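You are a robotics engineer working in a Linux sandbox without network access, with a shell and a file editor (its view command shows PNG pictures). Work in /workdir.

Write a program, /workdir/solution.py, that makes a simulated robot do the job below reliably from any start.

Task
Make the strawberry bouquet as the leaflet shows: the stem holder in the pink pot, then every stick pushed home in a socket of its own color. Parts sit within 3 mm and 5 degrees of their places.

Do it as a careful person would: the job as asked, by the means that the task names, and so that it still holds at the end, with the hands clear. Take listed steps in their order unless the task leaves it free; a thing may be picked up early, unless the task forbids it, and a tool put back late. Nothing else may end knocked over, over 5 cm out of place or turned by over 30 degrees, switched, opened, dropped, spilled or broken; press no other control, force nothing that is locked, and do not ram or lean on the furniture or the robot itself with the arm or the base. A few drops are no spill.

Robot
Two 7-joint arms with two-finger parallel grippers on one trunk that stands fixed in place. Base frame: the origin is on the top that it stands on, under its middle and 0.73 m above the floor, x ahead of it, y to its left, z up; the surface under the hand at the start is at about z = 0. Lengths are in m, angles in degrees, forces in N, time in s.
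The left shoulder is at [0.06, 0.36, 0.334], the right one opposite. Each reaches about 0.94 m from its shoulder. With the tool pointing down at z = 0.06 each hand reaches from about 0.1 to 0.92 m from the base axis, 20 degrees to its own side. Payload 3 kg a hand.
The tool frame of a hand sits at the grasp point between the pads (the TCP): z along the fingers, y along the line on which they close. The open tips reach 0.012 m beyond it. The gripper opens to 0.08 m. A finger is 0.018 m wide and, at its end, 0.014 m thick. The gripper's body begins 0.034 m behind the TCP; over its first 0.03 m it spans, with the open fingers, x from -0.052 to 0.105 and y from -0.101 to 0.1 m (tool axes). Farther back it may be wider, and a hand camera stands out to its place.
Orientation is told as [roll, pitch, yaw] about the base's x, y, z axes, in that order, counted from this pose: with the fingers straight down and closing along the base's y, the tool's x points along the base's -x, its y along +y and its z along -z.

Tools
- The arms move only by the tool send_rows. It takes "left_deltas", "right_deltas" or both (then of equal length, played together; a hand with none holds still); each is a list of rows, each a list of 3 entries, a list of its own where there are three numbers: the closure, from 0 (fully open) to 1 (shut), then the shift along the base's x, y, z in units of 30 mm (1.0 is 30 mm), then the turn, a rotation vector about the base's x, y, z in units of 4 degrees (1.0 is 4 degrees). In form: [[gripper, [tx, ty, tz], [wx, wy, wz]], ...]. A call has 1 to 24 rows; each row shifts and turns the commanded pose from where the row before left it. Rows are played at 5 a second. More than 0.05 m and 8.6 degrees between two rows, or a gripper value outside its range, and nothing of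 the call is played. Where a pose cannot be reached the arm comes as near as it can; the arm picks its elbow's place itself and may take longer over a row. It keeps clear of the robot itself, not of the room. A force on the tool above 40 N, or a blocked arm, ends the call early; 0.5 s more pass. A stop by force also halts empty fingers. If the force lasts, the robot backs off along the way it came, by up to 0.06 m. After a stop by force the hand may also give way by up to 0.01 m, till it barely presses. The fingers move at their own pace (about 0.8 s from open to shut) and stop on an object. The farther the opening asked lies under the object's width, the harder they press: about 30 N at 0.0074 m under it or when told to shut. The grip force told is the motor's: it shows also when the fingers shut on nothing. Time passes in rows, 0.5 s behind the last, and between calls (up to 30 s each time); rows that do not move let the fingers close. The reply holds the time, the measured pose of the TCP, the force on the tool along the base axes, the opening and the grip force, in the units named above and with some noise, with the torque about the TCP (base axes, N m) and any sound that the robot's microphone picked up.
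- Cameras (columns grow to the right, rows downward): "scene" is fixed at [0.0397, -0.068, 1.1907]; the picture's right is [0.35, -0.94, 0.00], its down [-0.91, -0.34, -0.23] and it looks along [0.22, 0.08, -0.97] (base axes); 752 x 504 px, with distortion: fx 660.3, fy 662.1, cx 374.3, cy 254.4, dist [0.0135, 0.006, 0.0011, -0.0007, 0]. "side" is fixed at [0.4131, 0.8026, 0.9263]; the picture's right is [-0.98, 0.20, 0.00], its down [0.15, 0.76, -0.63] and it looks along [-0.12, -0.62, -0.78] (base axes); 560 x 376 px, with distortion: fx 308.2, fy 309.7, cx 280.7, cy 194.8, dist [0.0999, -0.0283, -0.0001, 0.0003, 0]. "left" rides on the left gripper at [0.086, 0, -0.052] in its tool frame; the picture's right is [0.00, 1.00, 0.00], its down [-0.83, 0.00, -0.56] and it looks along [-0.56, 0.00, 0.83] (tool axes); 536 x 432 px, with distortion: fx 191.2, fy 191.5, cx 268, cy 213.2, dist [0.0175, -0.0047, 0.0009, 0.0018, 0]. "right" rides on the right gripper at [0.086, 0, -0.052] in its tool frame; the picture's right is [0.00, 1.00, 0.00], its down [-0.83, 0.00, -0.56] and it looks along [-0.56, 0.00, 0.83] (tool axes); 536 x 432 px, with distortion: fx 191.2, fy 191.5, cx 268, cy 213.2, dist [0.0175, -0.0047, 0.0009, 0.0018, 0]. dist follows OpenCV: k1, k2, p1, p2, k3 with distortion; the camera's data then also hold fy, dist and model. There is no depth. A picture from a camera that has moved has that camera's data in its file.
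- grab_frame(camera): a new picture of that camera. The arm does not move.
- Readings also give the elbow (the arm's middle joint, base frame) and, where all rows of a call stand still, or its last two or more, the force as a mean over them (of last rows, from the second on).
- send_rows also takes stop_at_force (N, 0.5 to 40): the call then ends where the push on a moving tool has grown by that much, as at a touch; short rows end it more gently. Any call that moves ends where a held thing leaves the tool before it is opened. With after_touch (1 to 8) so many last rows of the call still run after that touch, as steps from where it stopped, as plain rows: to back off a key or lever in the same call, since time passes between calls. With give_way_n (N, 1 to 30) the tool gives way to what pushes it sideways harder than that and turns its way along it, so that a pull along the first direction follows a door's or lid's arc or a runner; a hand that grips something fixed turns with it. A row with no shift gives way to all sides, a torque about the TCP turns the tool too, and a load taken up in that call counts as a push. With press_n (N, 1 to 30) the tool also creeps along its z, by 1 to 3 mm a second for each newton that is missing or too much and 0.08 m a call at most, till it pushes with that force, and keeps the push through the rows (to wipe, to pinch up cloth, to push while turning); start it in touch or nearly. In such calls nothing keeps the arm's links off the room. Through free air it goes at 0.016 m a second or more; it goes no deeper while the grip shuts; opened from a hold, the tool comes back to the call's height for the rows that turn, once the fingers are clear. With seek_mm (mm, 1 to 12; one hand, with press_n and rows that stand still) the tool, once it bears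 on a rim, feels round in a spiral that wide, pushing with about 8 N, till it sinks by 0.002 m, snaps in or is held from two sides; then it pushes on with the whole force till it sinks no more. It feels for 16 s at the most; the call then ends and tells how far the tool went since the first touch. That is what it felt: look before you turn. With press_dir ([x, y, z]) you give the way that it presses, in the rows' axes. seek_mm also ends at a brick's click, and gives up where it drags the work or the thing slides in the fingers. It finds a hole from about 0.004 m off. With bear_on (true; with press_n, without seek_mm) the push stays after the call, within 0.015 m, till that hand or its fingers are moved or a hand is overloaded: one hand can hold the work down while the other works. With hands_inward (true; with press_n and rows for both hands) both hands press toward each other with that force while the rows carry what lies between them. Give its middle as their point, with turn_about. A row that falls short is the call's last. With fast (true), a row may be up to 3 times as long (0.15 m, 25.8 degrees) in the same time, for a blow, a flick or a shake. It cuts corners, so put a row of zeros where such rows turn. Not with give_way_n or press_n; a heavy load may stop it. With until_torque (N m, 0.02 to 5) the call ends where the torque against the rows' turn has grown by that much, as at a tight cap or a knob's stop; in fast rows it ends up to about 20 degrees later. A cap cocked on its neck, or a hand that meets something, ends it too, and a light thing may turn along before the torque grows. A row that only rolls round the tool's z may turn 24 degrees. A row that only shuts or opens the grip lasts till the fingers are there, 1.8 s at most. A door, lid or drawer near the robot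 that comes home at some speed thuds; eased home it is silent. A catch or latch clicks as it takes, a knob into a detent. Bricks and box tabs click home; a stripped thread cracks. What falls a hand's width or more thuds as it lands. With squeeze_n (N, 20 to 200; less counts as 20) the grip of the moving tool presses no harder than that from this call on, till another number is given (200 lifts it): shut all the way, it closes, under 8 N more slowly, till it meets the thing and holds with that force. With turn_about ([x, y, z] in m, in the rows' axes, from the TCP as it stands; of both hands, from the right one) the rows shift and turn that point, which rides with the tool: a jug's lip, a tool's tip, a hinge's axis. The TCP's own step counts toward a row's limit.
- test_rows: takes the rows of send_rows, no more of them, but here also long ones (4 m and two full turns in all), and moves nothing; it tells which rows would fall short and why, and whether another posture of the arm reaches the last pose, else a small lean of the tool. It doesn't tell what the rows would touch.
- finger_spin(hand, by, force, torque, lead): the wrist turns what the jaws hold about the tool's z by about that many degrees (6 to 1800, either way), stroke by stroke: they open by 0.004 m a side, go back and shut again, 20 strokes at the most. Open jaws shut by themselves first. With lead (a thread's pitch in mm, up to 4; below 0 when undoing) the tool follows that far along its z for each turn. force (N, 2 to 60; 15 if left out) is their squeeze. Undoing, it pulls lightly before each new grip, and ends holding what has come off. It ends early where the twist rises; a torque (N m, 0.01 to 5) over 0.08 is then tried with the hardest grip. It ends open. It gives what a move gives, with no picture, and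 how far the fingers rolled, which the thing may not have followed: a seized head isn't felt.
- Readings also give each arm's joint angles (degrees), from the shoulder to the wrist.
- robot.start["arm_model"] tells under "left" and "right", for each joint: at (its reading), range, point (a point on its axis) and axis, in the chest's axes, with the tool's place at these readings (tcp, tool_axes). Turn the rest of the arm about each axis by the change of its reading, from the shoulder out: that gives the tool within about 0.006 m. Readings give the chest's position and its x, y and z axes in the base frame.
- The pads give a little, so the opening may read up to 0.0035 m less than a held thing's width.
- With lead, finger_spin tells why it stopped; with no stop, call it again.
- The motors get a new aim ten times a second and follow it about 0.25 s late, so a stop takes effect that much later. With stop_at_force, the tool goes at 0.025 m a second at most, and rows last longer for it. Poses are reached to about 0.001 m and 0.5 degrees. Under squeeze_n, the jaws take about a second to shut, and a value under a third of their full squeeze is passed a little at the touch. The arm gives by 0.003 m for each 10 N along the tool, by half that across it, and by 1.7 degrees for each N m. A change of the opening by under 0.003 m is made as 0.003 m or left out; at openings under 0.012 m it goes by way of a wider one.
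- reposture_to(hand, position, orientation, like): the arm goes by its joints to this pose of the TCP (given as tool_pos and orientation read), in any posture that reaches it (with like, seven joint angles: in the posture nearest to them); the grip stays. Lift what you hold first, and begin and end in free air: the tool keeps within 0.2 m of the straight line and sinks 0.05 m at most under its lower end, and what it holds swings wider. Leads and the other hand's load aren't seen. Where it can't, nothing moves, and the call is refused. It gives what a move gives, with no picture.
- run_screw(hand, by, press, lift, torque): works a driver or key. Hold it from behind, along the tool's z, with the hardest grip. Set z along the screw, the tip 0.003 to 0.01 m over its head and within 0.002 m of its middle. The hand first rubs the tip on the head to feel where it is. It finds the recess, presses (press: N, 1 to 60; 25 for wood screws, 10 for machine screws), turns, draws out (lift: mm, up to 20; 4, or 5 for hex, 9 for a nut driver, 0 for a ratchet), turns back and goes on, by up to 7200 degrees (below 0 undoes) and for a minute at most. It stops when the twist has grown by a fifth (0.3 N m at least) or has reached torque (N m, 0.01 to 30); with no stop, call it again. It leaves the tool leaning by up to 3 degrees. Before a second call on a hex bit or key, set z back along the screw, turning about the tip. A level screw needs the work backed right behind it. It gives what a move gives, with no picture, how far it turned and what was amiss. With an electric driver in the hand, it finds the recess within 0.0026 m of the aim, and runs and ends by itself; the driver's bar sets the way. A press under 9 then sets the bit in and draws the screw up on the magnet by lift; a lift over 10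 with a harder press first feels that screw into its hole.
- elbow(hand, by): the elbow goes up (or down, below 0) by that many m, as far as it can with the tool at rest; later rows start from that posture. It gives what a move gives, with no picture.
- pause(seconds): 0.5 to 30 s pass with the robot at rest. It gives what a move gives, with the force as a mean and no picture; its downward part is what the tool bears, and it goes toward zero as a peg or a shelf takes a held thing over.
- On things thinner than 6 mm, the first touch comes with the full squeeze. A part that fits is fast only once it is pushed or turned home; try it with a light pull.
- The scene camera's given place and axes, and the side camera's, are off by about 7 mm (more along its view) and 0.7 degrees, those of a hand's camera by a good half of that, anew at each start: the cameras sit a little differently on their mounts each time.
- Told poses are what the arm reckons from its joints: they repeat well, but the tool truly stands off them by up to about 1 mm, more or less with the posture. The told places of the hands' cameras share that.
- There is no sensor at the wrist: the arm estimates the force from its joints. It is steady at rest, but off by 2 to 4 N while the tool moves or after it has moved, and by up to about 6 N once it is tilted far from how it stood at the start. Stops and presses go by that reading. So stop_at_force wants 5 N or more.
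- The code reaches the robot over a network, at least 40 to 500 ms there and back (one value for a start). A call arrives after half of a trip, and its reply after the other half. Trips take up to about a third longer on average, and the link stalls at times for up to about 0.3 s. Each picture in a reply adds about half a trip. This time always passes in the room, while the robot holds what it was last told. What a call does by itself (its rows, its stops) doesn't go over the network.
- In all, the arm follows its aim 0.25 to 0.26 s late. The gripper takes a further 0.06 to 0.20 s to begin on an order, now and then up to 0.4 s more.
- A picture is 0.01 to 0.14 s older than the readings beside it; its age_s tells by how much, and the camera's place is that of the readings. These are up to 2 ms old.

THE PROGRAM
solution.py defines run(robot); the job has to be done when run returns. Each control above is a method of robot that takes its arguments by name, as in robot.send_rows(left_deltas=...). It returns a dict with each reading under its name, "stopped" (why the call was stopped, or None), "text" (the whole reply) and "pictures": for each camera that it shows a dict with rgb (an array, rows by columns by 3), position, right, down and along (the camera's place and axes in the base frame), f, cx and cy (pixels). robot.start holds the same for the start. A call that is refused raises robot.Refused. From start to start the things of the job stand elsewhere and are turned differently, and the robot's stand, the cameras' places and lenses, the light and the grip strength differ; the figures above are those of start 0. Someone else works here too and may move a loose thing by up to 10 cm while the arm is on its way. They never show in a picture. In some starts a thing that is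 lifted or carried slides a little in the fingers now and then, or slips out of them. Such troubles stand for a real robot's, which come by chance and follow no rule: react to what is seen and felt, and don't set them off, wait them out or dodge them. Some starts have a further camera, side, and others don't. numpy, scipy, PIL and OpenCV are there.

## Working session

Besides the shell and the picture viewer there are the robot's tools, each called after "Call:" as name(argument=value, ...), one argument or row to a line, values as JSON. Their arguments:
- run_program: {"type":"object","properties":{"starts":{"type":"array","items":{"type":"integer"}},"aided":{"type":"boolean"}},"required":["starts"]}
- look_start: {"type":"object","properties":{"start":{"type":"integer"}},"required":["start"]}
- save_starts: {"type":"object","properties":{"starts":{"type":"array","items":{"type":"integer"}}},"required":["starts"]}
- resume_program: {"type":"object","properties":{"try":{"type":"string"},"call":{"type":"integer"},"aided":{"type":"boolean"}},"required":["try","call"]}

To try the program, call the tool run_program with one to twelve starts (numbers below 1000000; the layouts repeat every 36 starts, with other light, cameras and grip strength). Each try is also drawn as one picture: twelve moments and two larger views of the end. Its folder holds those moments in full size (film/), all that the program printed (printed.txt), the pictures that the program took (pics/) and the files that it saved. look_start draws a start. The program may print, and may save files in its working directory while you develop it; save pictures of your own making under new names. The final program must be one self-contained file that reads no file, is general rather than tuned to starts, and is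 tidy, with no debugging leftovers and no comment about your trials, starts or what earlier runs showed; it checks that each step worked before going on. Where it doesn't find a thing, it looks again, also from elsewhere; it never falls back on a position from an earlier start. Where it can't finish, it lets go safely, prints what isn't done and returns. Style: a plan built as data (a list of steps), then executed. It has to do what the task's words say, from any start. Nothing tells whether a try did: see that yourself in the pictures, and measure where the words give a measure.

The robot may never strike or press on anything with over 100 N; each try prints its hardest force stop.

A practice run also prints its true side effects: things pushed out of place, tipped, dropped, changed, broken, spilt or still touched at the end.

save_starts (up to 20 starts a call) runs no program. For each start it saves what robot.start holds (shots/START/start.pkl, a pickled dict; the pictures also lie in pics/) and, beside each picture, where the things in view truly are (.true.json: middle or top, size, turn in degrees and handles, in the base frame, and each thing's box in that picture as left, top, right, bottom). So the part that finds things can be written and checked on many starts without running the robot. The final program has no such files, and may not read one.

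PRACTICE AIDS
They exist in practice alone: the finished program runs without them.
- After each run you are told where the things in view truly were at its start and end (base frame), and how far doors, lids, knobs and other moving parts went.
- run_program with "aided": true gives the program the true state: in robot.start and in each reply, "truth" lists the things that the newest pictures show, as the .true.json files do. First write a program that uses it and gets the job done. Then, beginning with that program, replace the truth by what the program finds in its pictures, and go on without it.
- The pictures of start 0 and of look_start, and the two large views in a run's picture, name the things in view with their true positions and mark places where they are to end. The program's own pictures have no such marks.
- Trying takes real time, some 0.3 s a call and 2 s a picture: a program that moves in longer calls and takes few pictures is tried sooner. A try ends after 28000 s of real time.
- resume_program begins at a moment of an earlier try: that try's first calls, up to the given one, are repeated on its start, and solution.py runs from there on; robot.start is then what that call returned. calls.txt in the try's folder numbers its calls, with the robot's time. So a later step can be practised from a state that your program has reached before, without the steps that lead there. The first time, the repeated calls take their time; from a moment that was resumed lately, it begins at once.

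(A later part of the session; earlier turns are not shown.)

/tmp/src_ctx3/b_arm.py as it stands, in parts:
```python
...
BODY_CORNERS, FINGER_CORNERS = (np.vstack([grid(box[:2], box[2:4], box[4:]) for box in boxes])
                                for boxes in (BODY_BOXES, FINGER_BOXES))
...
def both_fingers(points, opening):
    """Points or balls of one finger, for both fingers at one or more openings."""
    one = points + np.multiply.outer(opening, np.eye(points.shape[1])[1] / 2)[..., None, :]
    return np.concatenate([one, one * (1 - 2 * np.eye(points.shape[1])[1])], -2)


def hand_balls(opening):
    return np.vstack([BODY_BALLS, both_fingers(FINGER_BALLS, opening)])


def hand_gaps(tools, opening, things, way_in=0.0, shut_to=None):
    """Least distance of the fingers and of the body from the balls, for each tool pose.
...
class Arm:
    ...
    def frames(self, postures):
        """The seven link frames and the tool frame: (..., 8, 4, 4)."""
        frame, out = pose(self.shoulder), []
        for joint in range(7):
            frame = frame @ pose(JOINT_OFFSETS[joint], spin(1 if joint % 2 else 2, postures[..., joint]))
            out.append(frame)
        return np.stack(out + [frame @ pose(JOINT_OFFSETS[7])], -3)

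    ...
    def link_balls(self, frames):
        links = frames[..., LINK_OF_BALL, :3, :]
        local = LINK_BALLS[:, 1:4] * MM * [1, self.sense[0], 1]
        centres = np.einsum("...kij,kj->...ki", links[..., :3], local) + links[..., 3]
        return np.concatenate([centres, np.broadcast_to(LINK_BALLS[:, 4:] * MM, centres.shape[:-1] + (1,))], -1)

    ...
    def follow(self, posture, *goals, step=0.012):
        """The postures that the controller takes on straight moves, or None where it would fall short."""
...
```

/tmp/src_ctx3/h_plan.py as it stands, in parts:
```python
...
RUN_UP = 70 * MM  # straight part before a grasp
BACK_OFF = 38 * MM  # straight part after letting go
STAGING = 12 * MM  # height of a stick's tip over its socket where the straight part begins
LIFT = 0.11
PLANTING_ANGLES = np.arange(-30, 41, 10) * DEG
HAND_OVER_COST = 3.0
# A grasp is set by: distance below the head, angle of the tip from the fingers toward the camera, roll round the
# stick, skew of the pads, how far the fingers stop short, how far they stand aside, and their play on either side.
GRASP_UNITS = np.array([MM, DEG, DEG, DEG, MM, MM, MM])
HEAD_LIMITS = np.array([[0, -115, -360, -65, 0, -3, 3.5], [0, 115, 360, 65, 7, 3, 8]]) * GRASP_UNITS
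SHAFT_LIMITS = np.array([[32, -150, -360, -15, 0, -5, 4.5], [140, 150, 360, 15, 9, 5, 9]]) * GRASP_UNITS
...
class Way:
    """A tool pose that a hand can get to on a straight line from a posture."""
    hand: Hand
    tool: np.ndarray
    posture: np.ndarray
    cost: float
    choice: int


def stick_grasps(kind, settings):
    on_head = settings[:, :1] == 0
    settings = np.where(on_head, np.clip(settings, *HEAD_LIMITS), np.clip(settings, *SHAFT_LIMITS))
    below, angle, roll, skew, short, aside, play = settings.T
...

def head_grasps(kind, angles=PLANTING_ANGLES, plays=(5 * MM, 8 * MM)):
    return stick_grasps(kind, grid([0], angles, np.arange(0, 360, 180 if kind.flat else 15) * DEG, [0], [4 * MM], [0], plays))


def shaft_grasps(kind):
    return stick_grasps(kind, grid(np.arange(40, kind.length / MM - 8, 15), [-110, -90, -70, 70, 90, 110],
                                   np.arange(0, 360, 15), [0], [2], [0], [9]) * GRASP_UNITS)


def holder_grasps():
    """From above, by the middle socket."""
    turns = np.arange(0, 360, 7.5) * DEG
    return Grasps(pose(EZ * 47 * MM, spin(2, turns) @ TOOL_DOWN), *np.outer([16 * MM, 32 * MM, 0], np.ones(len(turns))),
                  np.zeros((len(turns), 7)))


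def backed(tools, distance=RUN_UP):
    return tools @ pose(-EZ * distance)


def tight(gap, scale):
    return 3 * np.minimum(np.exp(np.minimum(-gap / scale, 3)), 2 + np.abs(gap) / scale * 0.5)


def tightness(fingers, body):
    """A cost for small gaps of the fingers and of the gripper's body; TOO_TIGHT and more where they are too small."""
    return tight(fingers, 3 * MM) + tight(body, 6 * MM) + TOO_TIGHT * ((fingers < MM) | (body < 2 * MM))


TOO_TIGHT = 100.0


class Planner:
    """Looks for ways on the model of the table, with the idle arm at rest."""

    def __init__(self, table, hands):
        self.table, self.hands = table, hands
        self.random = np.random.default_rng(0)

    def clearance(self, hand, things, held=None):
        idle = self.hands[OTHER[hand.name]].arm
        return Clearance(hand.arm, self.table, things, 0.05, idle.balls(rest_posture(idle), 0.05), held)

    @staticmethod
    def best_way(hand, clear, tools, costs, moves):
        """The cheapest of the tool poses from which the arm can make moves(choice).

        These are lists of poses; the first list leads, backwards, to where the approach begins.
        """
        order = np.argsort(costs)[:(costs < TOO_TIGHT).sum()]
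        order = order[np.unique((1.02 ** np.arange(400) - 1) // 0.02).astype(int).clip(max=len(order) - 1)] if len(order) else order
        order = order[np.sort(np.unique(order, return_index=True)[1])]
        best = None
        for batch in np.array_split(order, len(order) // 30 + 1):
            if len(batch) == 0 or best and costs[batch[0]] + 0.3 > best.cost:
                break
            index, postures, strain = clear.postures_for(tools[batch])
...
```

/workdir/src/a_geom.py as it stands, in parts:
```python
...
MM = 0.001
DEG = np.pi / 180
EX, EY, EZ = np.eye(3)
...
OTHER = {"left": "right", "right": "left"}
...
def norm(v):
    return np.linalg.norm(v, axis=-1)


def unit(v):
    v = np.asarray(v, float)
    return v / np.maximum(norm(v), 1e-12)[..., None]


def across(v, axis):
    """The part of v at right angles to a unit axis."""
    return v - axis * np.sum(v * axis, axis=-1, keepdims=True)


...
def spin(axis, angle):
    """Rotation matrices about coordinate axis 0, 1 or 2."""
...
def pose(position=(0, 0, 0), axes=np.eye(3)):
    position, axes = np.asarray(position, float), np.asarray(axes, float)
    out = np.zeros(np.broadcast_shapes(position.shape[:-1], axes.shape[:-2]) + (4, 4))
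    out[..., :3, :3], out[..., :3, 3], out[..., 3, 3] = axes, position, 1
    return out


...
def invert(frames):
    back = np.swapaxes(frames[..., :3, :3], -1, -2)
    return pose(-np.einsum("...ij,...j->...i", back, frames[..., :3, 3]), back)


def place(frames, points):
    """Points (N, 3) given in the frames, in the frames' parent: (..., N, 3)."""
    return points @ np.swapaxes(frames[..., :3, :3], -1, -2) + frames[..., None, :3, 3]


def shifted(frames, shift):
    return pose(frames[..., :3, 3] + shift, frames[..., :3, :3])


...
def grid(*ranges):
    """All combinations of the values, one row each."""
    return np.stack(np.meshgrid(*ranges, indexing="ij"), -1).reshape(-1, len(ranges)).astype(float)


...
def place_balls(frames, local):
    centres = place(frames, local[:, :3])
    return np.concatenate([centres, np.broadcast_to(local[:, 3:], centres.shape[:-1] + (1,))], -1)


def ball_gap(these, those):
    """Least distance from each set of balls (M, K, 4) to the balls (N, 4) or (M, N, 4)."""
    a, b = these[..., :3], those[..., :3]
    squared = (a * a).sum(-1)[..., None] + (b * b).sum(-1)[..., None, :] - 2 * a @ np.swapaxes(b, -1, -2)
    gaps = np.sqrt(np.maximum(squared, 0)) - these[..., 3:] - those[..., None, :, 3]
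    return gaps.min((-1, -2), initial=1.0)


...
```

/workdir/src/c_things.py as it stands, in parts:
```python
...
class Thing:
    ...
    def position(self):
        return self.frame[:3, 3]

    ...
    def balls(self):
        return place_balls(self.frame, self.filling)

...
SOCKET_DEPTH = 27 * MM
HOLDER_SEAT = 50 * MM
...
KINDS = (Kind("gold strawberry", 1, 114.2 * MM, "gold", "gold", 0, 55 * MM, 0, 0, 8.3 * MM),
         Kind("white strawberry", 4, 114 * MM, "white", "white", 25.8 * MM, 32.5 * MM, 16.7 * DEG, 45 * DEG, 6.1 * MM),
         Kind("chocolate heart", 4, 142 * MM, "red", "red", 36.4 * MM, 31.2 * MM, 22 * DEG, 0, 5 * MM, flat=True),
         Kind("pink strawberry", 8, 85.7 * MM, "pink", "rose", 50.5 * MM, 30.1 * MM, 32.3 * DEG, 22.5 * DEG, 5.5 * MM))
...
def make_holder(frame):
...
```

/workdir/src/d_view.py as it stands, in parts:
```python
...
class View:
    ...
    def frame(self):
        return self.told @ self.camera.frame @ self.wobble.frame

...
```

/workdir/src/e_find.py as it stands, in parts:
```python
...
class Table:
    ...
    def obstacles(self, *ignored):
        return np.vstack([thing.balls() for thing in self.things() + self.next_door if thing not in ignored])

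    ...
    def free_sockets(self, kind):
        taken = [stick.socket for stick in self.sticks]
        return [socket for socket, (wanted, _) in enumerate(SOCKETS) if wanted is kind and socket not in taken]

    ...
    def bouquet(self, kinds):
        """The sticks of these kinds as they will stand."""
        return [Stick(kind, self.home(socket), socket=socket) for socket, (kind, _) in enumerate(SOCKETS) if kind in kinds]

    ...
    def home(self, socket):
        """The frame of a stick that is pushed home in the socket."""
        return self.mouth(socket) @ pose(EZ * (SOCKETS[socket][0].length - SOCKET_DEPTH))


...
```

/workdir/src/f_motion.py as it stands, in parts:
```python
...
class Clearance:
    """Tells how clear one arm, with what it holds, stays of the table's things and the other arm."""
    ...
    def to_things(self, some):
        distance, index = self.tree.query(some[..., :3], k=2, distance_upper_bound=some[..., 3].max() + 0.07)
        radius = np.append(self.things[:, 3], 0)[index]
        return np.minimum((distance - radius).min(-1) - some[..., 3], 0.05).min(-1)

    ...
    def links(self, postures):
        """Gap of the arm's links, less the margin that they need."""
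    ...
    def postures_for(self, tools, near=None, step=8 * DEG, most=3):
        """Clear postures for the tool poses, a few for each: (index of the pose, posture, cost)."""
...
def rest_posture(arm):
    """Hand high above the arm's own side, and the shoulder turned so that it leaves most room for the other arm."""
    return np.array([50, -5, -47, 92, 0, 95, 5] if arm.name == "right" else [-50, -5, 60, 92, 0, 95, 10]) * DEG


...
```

```bash
cd /workdir && python3 - <<'E'
s=open('src/h_plan.py').read()
head=s[:s.index('def backed(')]
head=head.replace('HAND_OVER_COST = 3.0\n','HAND_OVER_COST = 3.0\nIMPOSSIBLE = 100.0  # a cost from which on a way is not taken\n')
head=head.replace('''def head_grasps(kind, angles=PLANTING_ANGLES, plays=(5 * MM, 8 * MM)):
    return stick_grasps(kind, grid([0], angles, np.arange(0, 360, 180 if kind.flat else 15) * DEG, [0], [4 * MM], [0], plays))
''','''def rolls_of(kind, step):
    """The turns about its shaft that leave a stick looking the same."""
    return np.arange(0, 360, 180 if kind.flat else step) * DEG


def head_grasps(kind, rolls=None, plays=(5 * MM, 8 * MM)):
    rolls = rolls_of(kind, 15) if rolls is None else rolls
    return stick_grasps(kind, grid([0], PLANTING_ANGLES, rolls, [0], [4 * MM], [0], plays))
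''')
rest='''def backed(tools, distance=RUN_UP):
    return tools @ pose(-EZ * distance)


def along_path(path, step):
    return np.vstack([np.linspace(a, b, int(norm(b - a) / step) + 2) for a, b in zip([np.zeros(3)] + path, path)])


def tight(gap, scale):
    return 3 * np.minimum(np.exp(np.minimum(-gap / scale, 3)), 2 + np.abs(gap) / scale * 0.5)


def tightness(fingers, body):
    """A cost for small gaps of the fingers and of the gripper's body."""
    return tight(fingers, 3 * MM) + tight(body, 6 * MM) + IMPOSSIBLE * ((fingers < MM) | (body < 2 * MM))


def cost_of(way):
    return way.cost if way else IMPOSSIBLE


def cheapest(ways):
    return min(ways, key=cost_of, default=None)


def thinned(costs):
    """The possible choices, cheapest first, and ever fewer of the dearer ones."""
    order = np.argsort(costs)[:(costs < IMPOSSIBLE).sum()]
    ranks = np.unique((1.02 ** np.arange(400) - 1) // 0.02).astype(int)
    return order[ranks[ranks < len(order)]]


def exits(thing, others):
    """Ways to take the thing out of its place without moving others: lists of shifts."""
    if thing.kind and thing.standing:
        return [[thing.axis * LIFT]]
    ahead = unit(across(thing.axis, EZ)) if thing.kind else thing.frame[:3, 0]
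    ways = [spin(2, turn * DEG) @ ahead for turn in (0, 90, -90, 180, 45, -45, 135, -135)]
    paths = [[EZ * LIFT]] + [[(way + EZ * rise) * length, way * length + EZ * LIFT]
                             for length in (0.02, 0.045, 0.08) for rise in (1, 0.15) for way in ways]
    own = thing.balls()
    near = [some[norm(some[:, :3] - thing.position) < 0.25] for some in (other.balls() for other in others)]
    trees = [(cKDTree(some[:, :3]), np.append(some[:, 3], 0)) for some in near if len(some)]

    def gap(shifts, tree, radii):
        distance, index = tree.query(own[:, :3] + shifts[:, None], distance_upper_bound=0.06)
        return (distance - radii[index] - own[:, 3]).min()

    allowed = [min(gap(np.zeros((1, 3)), *tree), MM) - 1.5 * MM for tree in trees]
    clear = (path for path in paths if all(gap(along_path(path, 2 * MM), *tree) > least for tree, least in zip(trees, allowed)))
    return list(itertools.islice(clear, 4))


class Planner:
    """Looks for ways on the model of the table, with the idle arm at rest."""

    def __init__(self, table, hands, shunned):
        self.table, self.hands, self.shunned = table, hands, shunned
        self.random = np.random.default_rng(len(shunned))

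    def clearance(self, hand, things, held=None):
        idle = self.hands[OTHER[hand.name]].arm
        return Clearance(hand.arm, self.table, things, 0.05, idle.balls(rest_posture(idle), 0.05), held)

    def best_way(self, hand, clear, tools, costs, moves):
        """The cheapest of the tool poses from which the arm can make moves(choice).

        These are lists of poses; the first list leads, backwards, to where the approach begins.
        """
        for tool in self.shunned:
            costs = costs + 5 * np.exp(-(norm(tools[:, :3, 3] - tool[:3, 3]) / 0.015) ** 2
                                       - ((tools[:, :3, :3] - tool[:3, :3]) ** 2).sum((1, 2)) / 0.4)
        order, best = thinned(costs), None
        for batch in np.array_split(order, len(order) // 30 + 1):
            if len(batch) == 0 or costs[batch[0]] + 0.3 > cost_of(best):
                break
            index, postures, strain = clear.postures_for(tools[batch])
            totals = costs[batch[index]] + 0.6 * strain
            for i in np.argsort(totals)[:40]:
                choice = batch[index[i]]
                if totals[i] > cost_of(best):
                    break
                trails = [hand.arm.follow(postures[i], *move, step=0.02) for move in moves(choice)]
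                if trails and all(trail is not None for trail in trails) and clear.links(np.vstack(trails)).min() > -3 * MM:
                    best = Way(hand, tools[choice], trails[0][-1], totals[i], choice)
        return best

    def pick(self, thing, going_on, others=None):
        """The best way to pick the thing up, or None.  going_on(hand, grasps) is the cost of what follows."""
        others = [other for other in (others or self.table.things()) + self.table.next_door if other is not thing]
        paths, things = exits(thing, others), np.vstack([other.balls() for other in others])
        if not paths:
            return None
        clear = {hand: self.clearance(hand, things) for hand in self.hands.values()}
        room = Clearance(None, self.table, things, 0, np.vstack([hand.arm.foot for hand in clear]))

        def rated(grasps):
            grasps = clear_of(thing, grasps[(thing.frame @ grasps.tool)[:, 2, 2] < -0.25])
            tools = thing.frame @ grasps.tool
            gaps = room.hand(tools, grasps.opening, RUN_UP, grasps.width)
            return replace(grasps, cost=grasps.cost + 0.7 * (1 + tools[:, 2, 2]) + tightness(*gaps))

        def best_of(grasps):
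            tools = thing.frame @ grasps.tool

            @cache
            def exit_for(choice):
                return next((path for path in paths if tightness(*room.hand(
                    shifted(tools[choice], along_path(path, 8 * MM)), grasps.width[choice])).max() < IMPOSSIBLE), None)

            def moves(choice):
                path = exit_for(choice)
                return [[backed(tools[choice])], shifted(tools[choice], np.array(path))] if path else []

            way = cheapest([self.best_way(hand, clear[hand], tools, grasps.cost + going_on(hand, grasps), moves)
                            for hand in clear])
            return way and replace(way, thing=thing, grasp=grasps[way.choice], exit=exit_for(way.choice))

        if not thing.kind:
            return best_of(rated(holder_grasps()))
        grasps = rated(head_grasps(thing.kind) + shaft_grasps(thing.kind))
        found = best_of(grasps)
        if found and found.grasp.cost < 2.5:
            return found
        for limits in (HEAD_LIMITS, SHAFT_LIMITS):
            some = rated(stick_grasps(thing.kind, self.grasps_from_above(thing, limits, 1500)))
            for spread in (0.4, 0.25, 0.15, 0.1):
                luck = self.random.gumbel(0, 8 * spread, len(some.cost))
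                seeds = np.repeat(some.settings[np.argsort(some.cost % IMPOSSIBLE - luck)[:80]], 6, 0)
                noise = self.random.normal(0, spread, seeds.shape) * [30, 20, 20, 30, 5, 5, 4] * GRASP_UNITS
                some += rated(stick_grasps(thing.kind, seeds + noise * (limits[0] < limits[1])))
            grasps += some
        return best_of(grasps)

    def grasps_from_above(self, stick, limits, count):
        """Random settings for grasps that come more or less from above."""
        settings = self.random.uniform(limits[0], np.minimum(limits[1], [stick.kind.length] + [9] * 6), (count, 7))
        up, side = stick.frame[2, :3], self.random.choice([-1, 1], count)
        lean = self.random.normal(0, 1, (2, count)) * self.random.choice([4, 12, 30], (2, count)) * DEG
        settings[:, 1] = side * (np.arccos(up[2]) + lean[0])
        settings[:, 2] = np.arctan2(-side * up[1], -side * up[0]) + lean[1]
        return settings

    def plantings(self, kind, holds, home, things):
        """The tool poses that put a stick home, and for each of the holds the best way of each hand."""
        homes = home @ pose(axes=spin(2, rolls_of(kind, 7.5)))
        rise, opening = home[:3, 2] * (SOCKET_DEPTH + STAGING), kind.thickness + 10 * MM
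        clear = {hand: self.clearance(hand, things) for hand in self.hands.values()}
        room = Clearance(None, self.table, things, 0, np.vstack([hand.arm.foot for hand in clear]))
        for hold in holds:
            tools = homes @ invert(hold)
            costs = tightness(*room.hand(tools, opening, BACK_OFF))
            for share in (0.5, 1):
                gaps = tightness(*room.hand(shifted(tools, rise * share), opening - 8 * MM))
                costs += np.where(gaps < IMPOSSIBLE, 0.2 * gaps, gaps)

            def way_for(hand, tools=tools, costs=costs):
                return self.best_way(hand, clear[hand], tools, costs, lambda choice: (
                    [shifted(tools[choice], rise)], [backed(tools[choice], BACK_OFF)]))
            yield way_for

    def plant(self, hand, urgency):
        """The best way to push the held stick home, or None; urgency is a rebate for each socket."""
        ways, things = [], self.table.obstacles()
        for socket in self.table.free_sockets(hand.held.kind):
            way = next(self.plantings(hand.held.kind, [hand.held.frame], self.table.home(socket), things))(hand)
            ways.append(way and replace(way, socket=socket, cost=way.cost - urgency.get(socket, 0)))
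        return cheapest(ways)

    def holder_turn(self):
        """How to turn the holder in the pot, so that its hardest outer socket is as easy as can be."""
        table, outer = copy.copy(self.table), KINDS[-1]
        table.sticks, table.holder = [], make_holder(pose())
        holds = invert(head_grasps(outer, [0], [0]).tool)[::-2]

        def hardness(socket, things, enough):
            least = IMPOSSIBLE
            for way_for, hand in itertools.product(self.plantings(outer, holds, table.home(socket), things), self.hands.values()):
                least = min(least, cost_of(way_for(hand)))
                if least < enough:
                    break
            return least

        worst = {}
        for turn in np.arange(0, 90, 7.5) * DEG:
            table.holder.frame = pose(table.pot.position + EZ * HOLDER_SEAT, spin(2, turn))
            table.sticks = table.bouquet(KINDS[:-1])
            things, limit, worst[turn] = table.obstacles(), min(worst.values(), default=np.inf), 0
            for socket in sorted(table.free_sockets(outer), key=lambda socket: table.home(socket)[0, 3]):
                if worst[turn] < limit:
                    worst[turn] = max(worst[turn], hardness(socket, things, max(worst[turn], 2)))
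        return min(worst, key=worst.get)

    def seat(self, hand, turn):
        """The best way to set the held holder into the pot, or None."""
        seats = pose(self.table.pot.position + EZ * HOLDER_SEAT, spin(2, turn + np.arange(4) * np.pi / 2))
        tools, clear = seats @ invert(hand.held.frame), self.clearance(hand, self.table.obstacles())
        return self.best_way(hand, clear, tools, tightness(*clear.hand(tools, 0.03, RUN_UP)),
                             lambda choice: [[shifted(tools[choice], EZ * RUN_UP)]])

    def lay_down(self, hand, count=6000):
        """The best way to put the held thing on a free spot of the table, or None."""
        table, thing, uniform = self.table, hand.held, self.random.uniform
        spots = table.middle + uniform([0.17, -0.46, 0], [0.46, 0.5, 0], (count, 3))
        lean = uniform(78, 102, count) * DEG if thing.kind else np.zeros(count)
        tools = pose(spots, spin(2, uniform(0, 7, count)) @ spin(1, lean) @ spin(2, uniform(0, 7, count))) @ invert(thing.frame)
        tools = tools[tools[:, 2, 2] < -0.55][:1200]
        load, fingers = place_balls(tools, thing.balls()), place(tools, both_fingers(FINGER_CORNERS, hand.opening))
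        lowest = np.minimum((load[..., 2] - load[..., 3]).min(1), fingers[..., 2].min(1) - MM)
        tools = shifted(tools, np.outer(MM - lowest, EZ))
        load, middles = place_balls(tools, thing.balls()), (tools @ thing.frame)[:, :3, 3]
        clear = self.clearance(hand, table.obstacles())
        room, from_pot = clear.to_things(load), norm(load[..., :2] - table.pot.position[:2]).min(1)
        costs = (middles[:, 2] / (4 * MM) + 2 * tools[:, 2, 2] + tight(room - 0.02, 0.012) + IMPOSSIBLE * (room < 4 * MM)
                 + tight(from_pot - 0.17, 0.02) + tight(ball_gap(load, np.vstack([clear.bulky, hand.arm.foot])) - 0.04, 0.02)
                 + tightness(np.ones(len(tools)), clear.hand(tools, hand.opening + 0.014, RUN_UP)[1]))
        return self.best_way(hand, clear, tools, costs, lambda choice: (
            [shifted(tools[choice], EZ * RUN_UP)], [backed(tools[choice], BACK_OFF)]))

    def hand_over(self, giver, going_on, count=5000):
        """The best ways for the giver and for the other hand to meet, or None."""
        taker, stick, random = self.hands[OTHER[giver.name]], giver.held, self.random
        grasps = clear_of(stick, head_grasps(stick.kind, plays=[8 * MM]) + shaft_grasps(stick.kind))
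        takes = stick.frame @ grasps.tool
        swept = place_balls(backed(pose(), np.array([[0], [0.025], [0.05]])), hand_balls(giver.opening + 2 * RELEASE))
        gaps = hand_gaps(takes, grasps.opening, np.vstack([hand_balls(giver.opening), *swept]), RUN_UP, grasps.width)
        costs = (grasps.cost + going_on(taker, grasps) + tightness(gaps[0] - MM, gaps[1] - 4 * MM) + 0.5 * takes[:, 2, 0])
        choices = random.choice(np.argsort(costs)[:60], count)
        choices = choices[costs[choices] < IMPOSSIBLE]
        gives = pose(axes=Rotation.from_quat(random.normal(size=(len(choices), 4))).as_matrix())
        meetings = self.table.middle * [1, 0.5, 0] + random.uniform([0.32, -0.12, 0.26], [0.5, 0.12, 0.4], (len(choices), 3))
        gives = shifted(gives, meetings - (gives @ stick.frame)[:, :3, 3])
        tools = {giver: gives, taker: gives @ takes[choices]}
        costs = costs[choices] + sum(2 * (1 - tools[hand][:, :3, 2] @ unit([0.2, -hand.arm.shoulder[1], -0.4] * np.array([0.4, 1, 1])))
                                     for hand in tools)
        some = np.argsort(costs)[:400]
        things, postures, clear = self.table.obstacles(), {}, {}
        for hand in tools:
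            clear[hand] = self.clearance(hand, things, stick.balls() if hand is giver else None)
            gap = np.min([*clear[hand].hand(tools[hand][some], 0.05, RUN_UP), clear[hand].load(tools[hand][some])], 0)
            some = some[gap > 0.02]
            index, found, strain = clear[hand].postures_for(tools[hand][some], most=1)
            order = np.argsort(-strain)
            postures[hand] = dict(zip(some[index[order]], zip(found[order], strain[order])))
            some = some[np.unique(index)]
        totals = {i: costs[i] + 0.6 * sum(postures[hand][i][1] for hand in tools) for i in some}
        for i in sorted(totals, key=totals.get):
            trails = {hand: hand.arm.follow(postures[hand][i][0], backed(tools[hand][i]), step=0.02) for hand in tools}
            if any(trail is None or clear[hand].links(trail).min() < 0 for hand, trail in trails.items()):
                continue
            if all(ball_gap(hand.arm.link_balls(hand.arm.frames(trails[hand])),
                            other.arm.balls(trails[other][0], 0.05)).min() > 0.02 for hand, other in (tools, list(tools)[::-1])):
                return (Way(giver, tools[giver][i], trails[giver][0], totals[i], i),
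                        Way(taker, tools[taker][i], trails[taker][-1], totals[i], i, grasp=grasps[choices[i]]))
        return None


class Outlook:
    """What it will cost to get a stick of one kind home, by the hand that has it and by how it holds it."""

    def __init__(self, planner, kind):
        table, hands = planner.table, list(planner.hands.values())
        holds, things = invert(head_grasps(kind, [0], [0]).tool), table.obstacles()
        sockets = table.free_sockets(kind)
        costs = np.array([[[cost_of(way_for(hand)) for hand in hands]
                           for way_for in planner.plantings(kind, holds, table.home(socket), things)] for socket in sockets])
        # The hardest sockets come first, while they have the fewest neighbours.
        rebates = 1.5 * np.minimum(costs.min((1, 2)), 12)
        costs = np.where(costs < IMPOSSIBLE, costs - rebates[:, None, None], 2 * IMPOSSIBLE).min(0)
        self.kind, self.possible = kind, costs.min() < IMPOSSIBLE
        self.urgency = dict(zip(sockets, rebates + costs.min()))
        self.direct = {hand.name: costs[:, i] - costs.min() for i, hand in enumerate(hands)}

    def handing_on(self, hand, on_head):
        """The cost if the stick has to change hands first."""
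        own, other = self.direct[hand.name].min(), self.direct[OTHER[hand.name]].min()
        return np.minimum(own + 2 * HAND_OVER_COST, other + np.where(on_head, 3, 1) * HAND_OVER_COST)

    def going_on(self, hand, grasps):
        _, angle, roll, skew = grasps.settings.T[:4]
        straight = grasps.on_head & (np.abs(skew) < 12 * DEG) & (np.abs(np.sin(roll)) * self.kind.flat < 0.5)
        direct = np.interp(angle * 0.999, PLANTING_ANGLES, self.direct[hand.name], IMPOSSIBLE, IMPOSSIBLE)
        return np.minimum(np.where(straight, direct, IMPOSSIBLE), self.handing_on(hand, grasps.on_head))


'''
head=head.replace('''    cost: float
    choice: int
''','''    cost: float
    choice: int
    thing: Thing = None
    grasp: Grasps = None
    exit: list = None
    socket: int = None
''').replace('LIFT = 0.11\n','LIFT = 0.11\nRELEASE = 7 * MM  # how far each finger moves to let go in free air\n')
head+='''def clear_of(thing, grasps):
    """Those of the grasps whose open hand comes in without touching the thing."""
    fingers, body = hand_gaps(grasps.tool, grasps.opening, thing.filling, RUN_UP)
    return grasps[(fingers > 0.5 * MM) & (body > 3 * MM)]


'''
open('src/h_plan.py','w').write(head+rest)
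E
grep -n "thing.balls(), RUN_UP" backup/src_ctx3/h_plan.py
```

```text
168:            own = hand_gaps(grasps.tool, grasps.opening, thing.balls(), RUN_UP)
```

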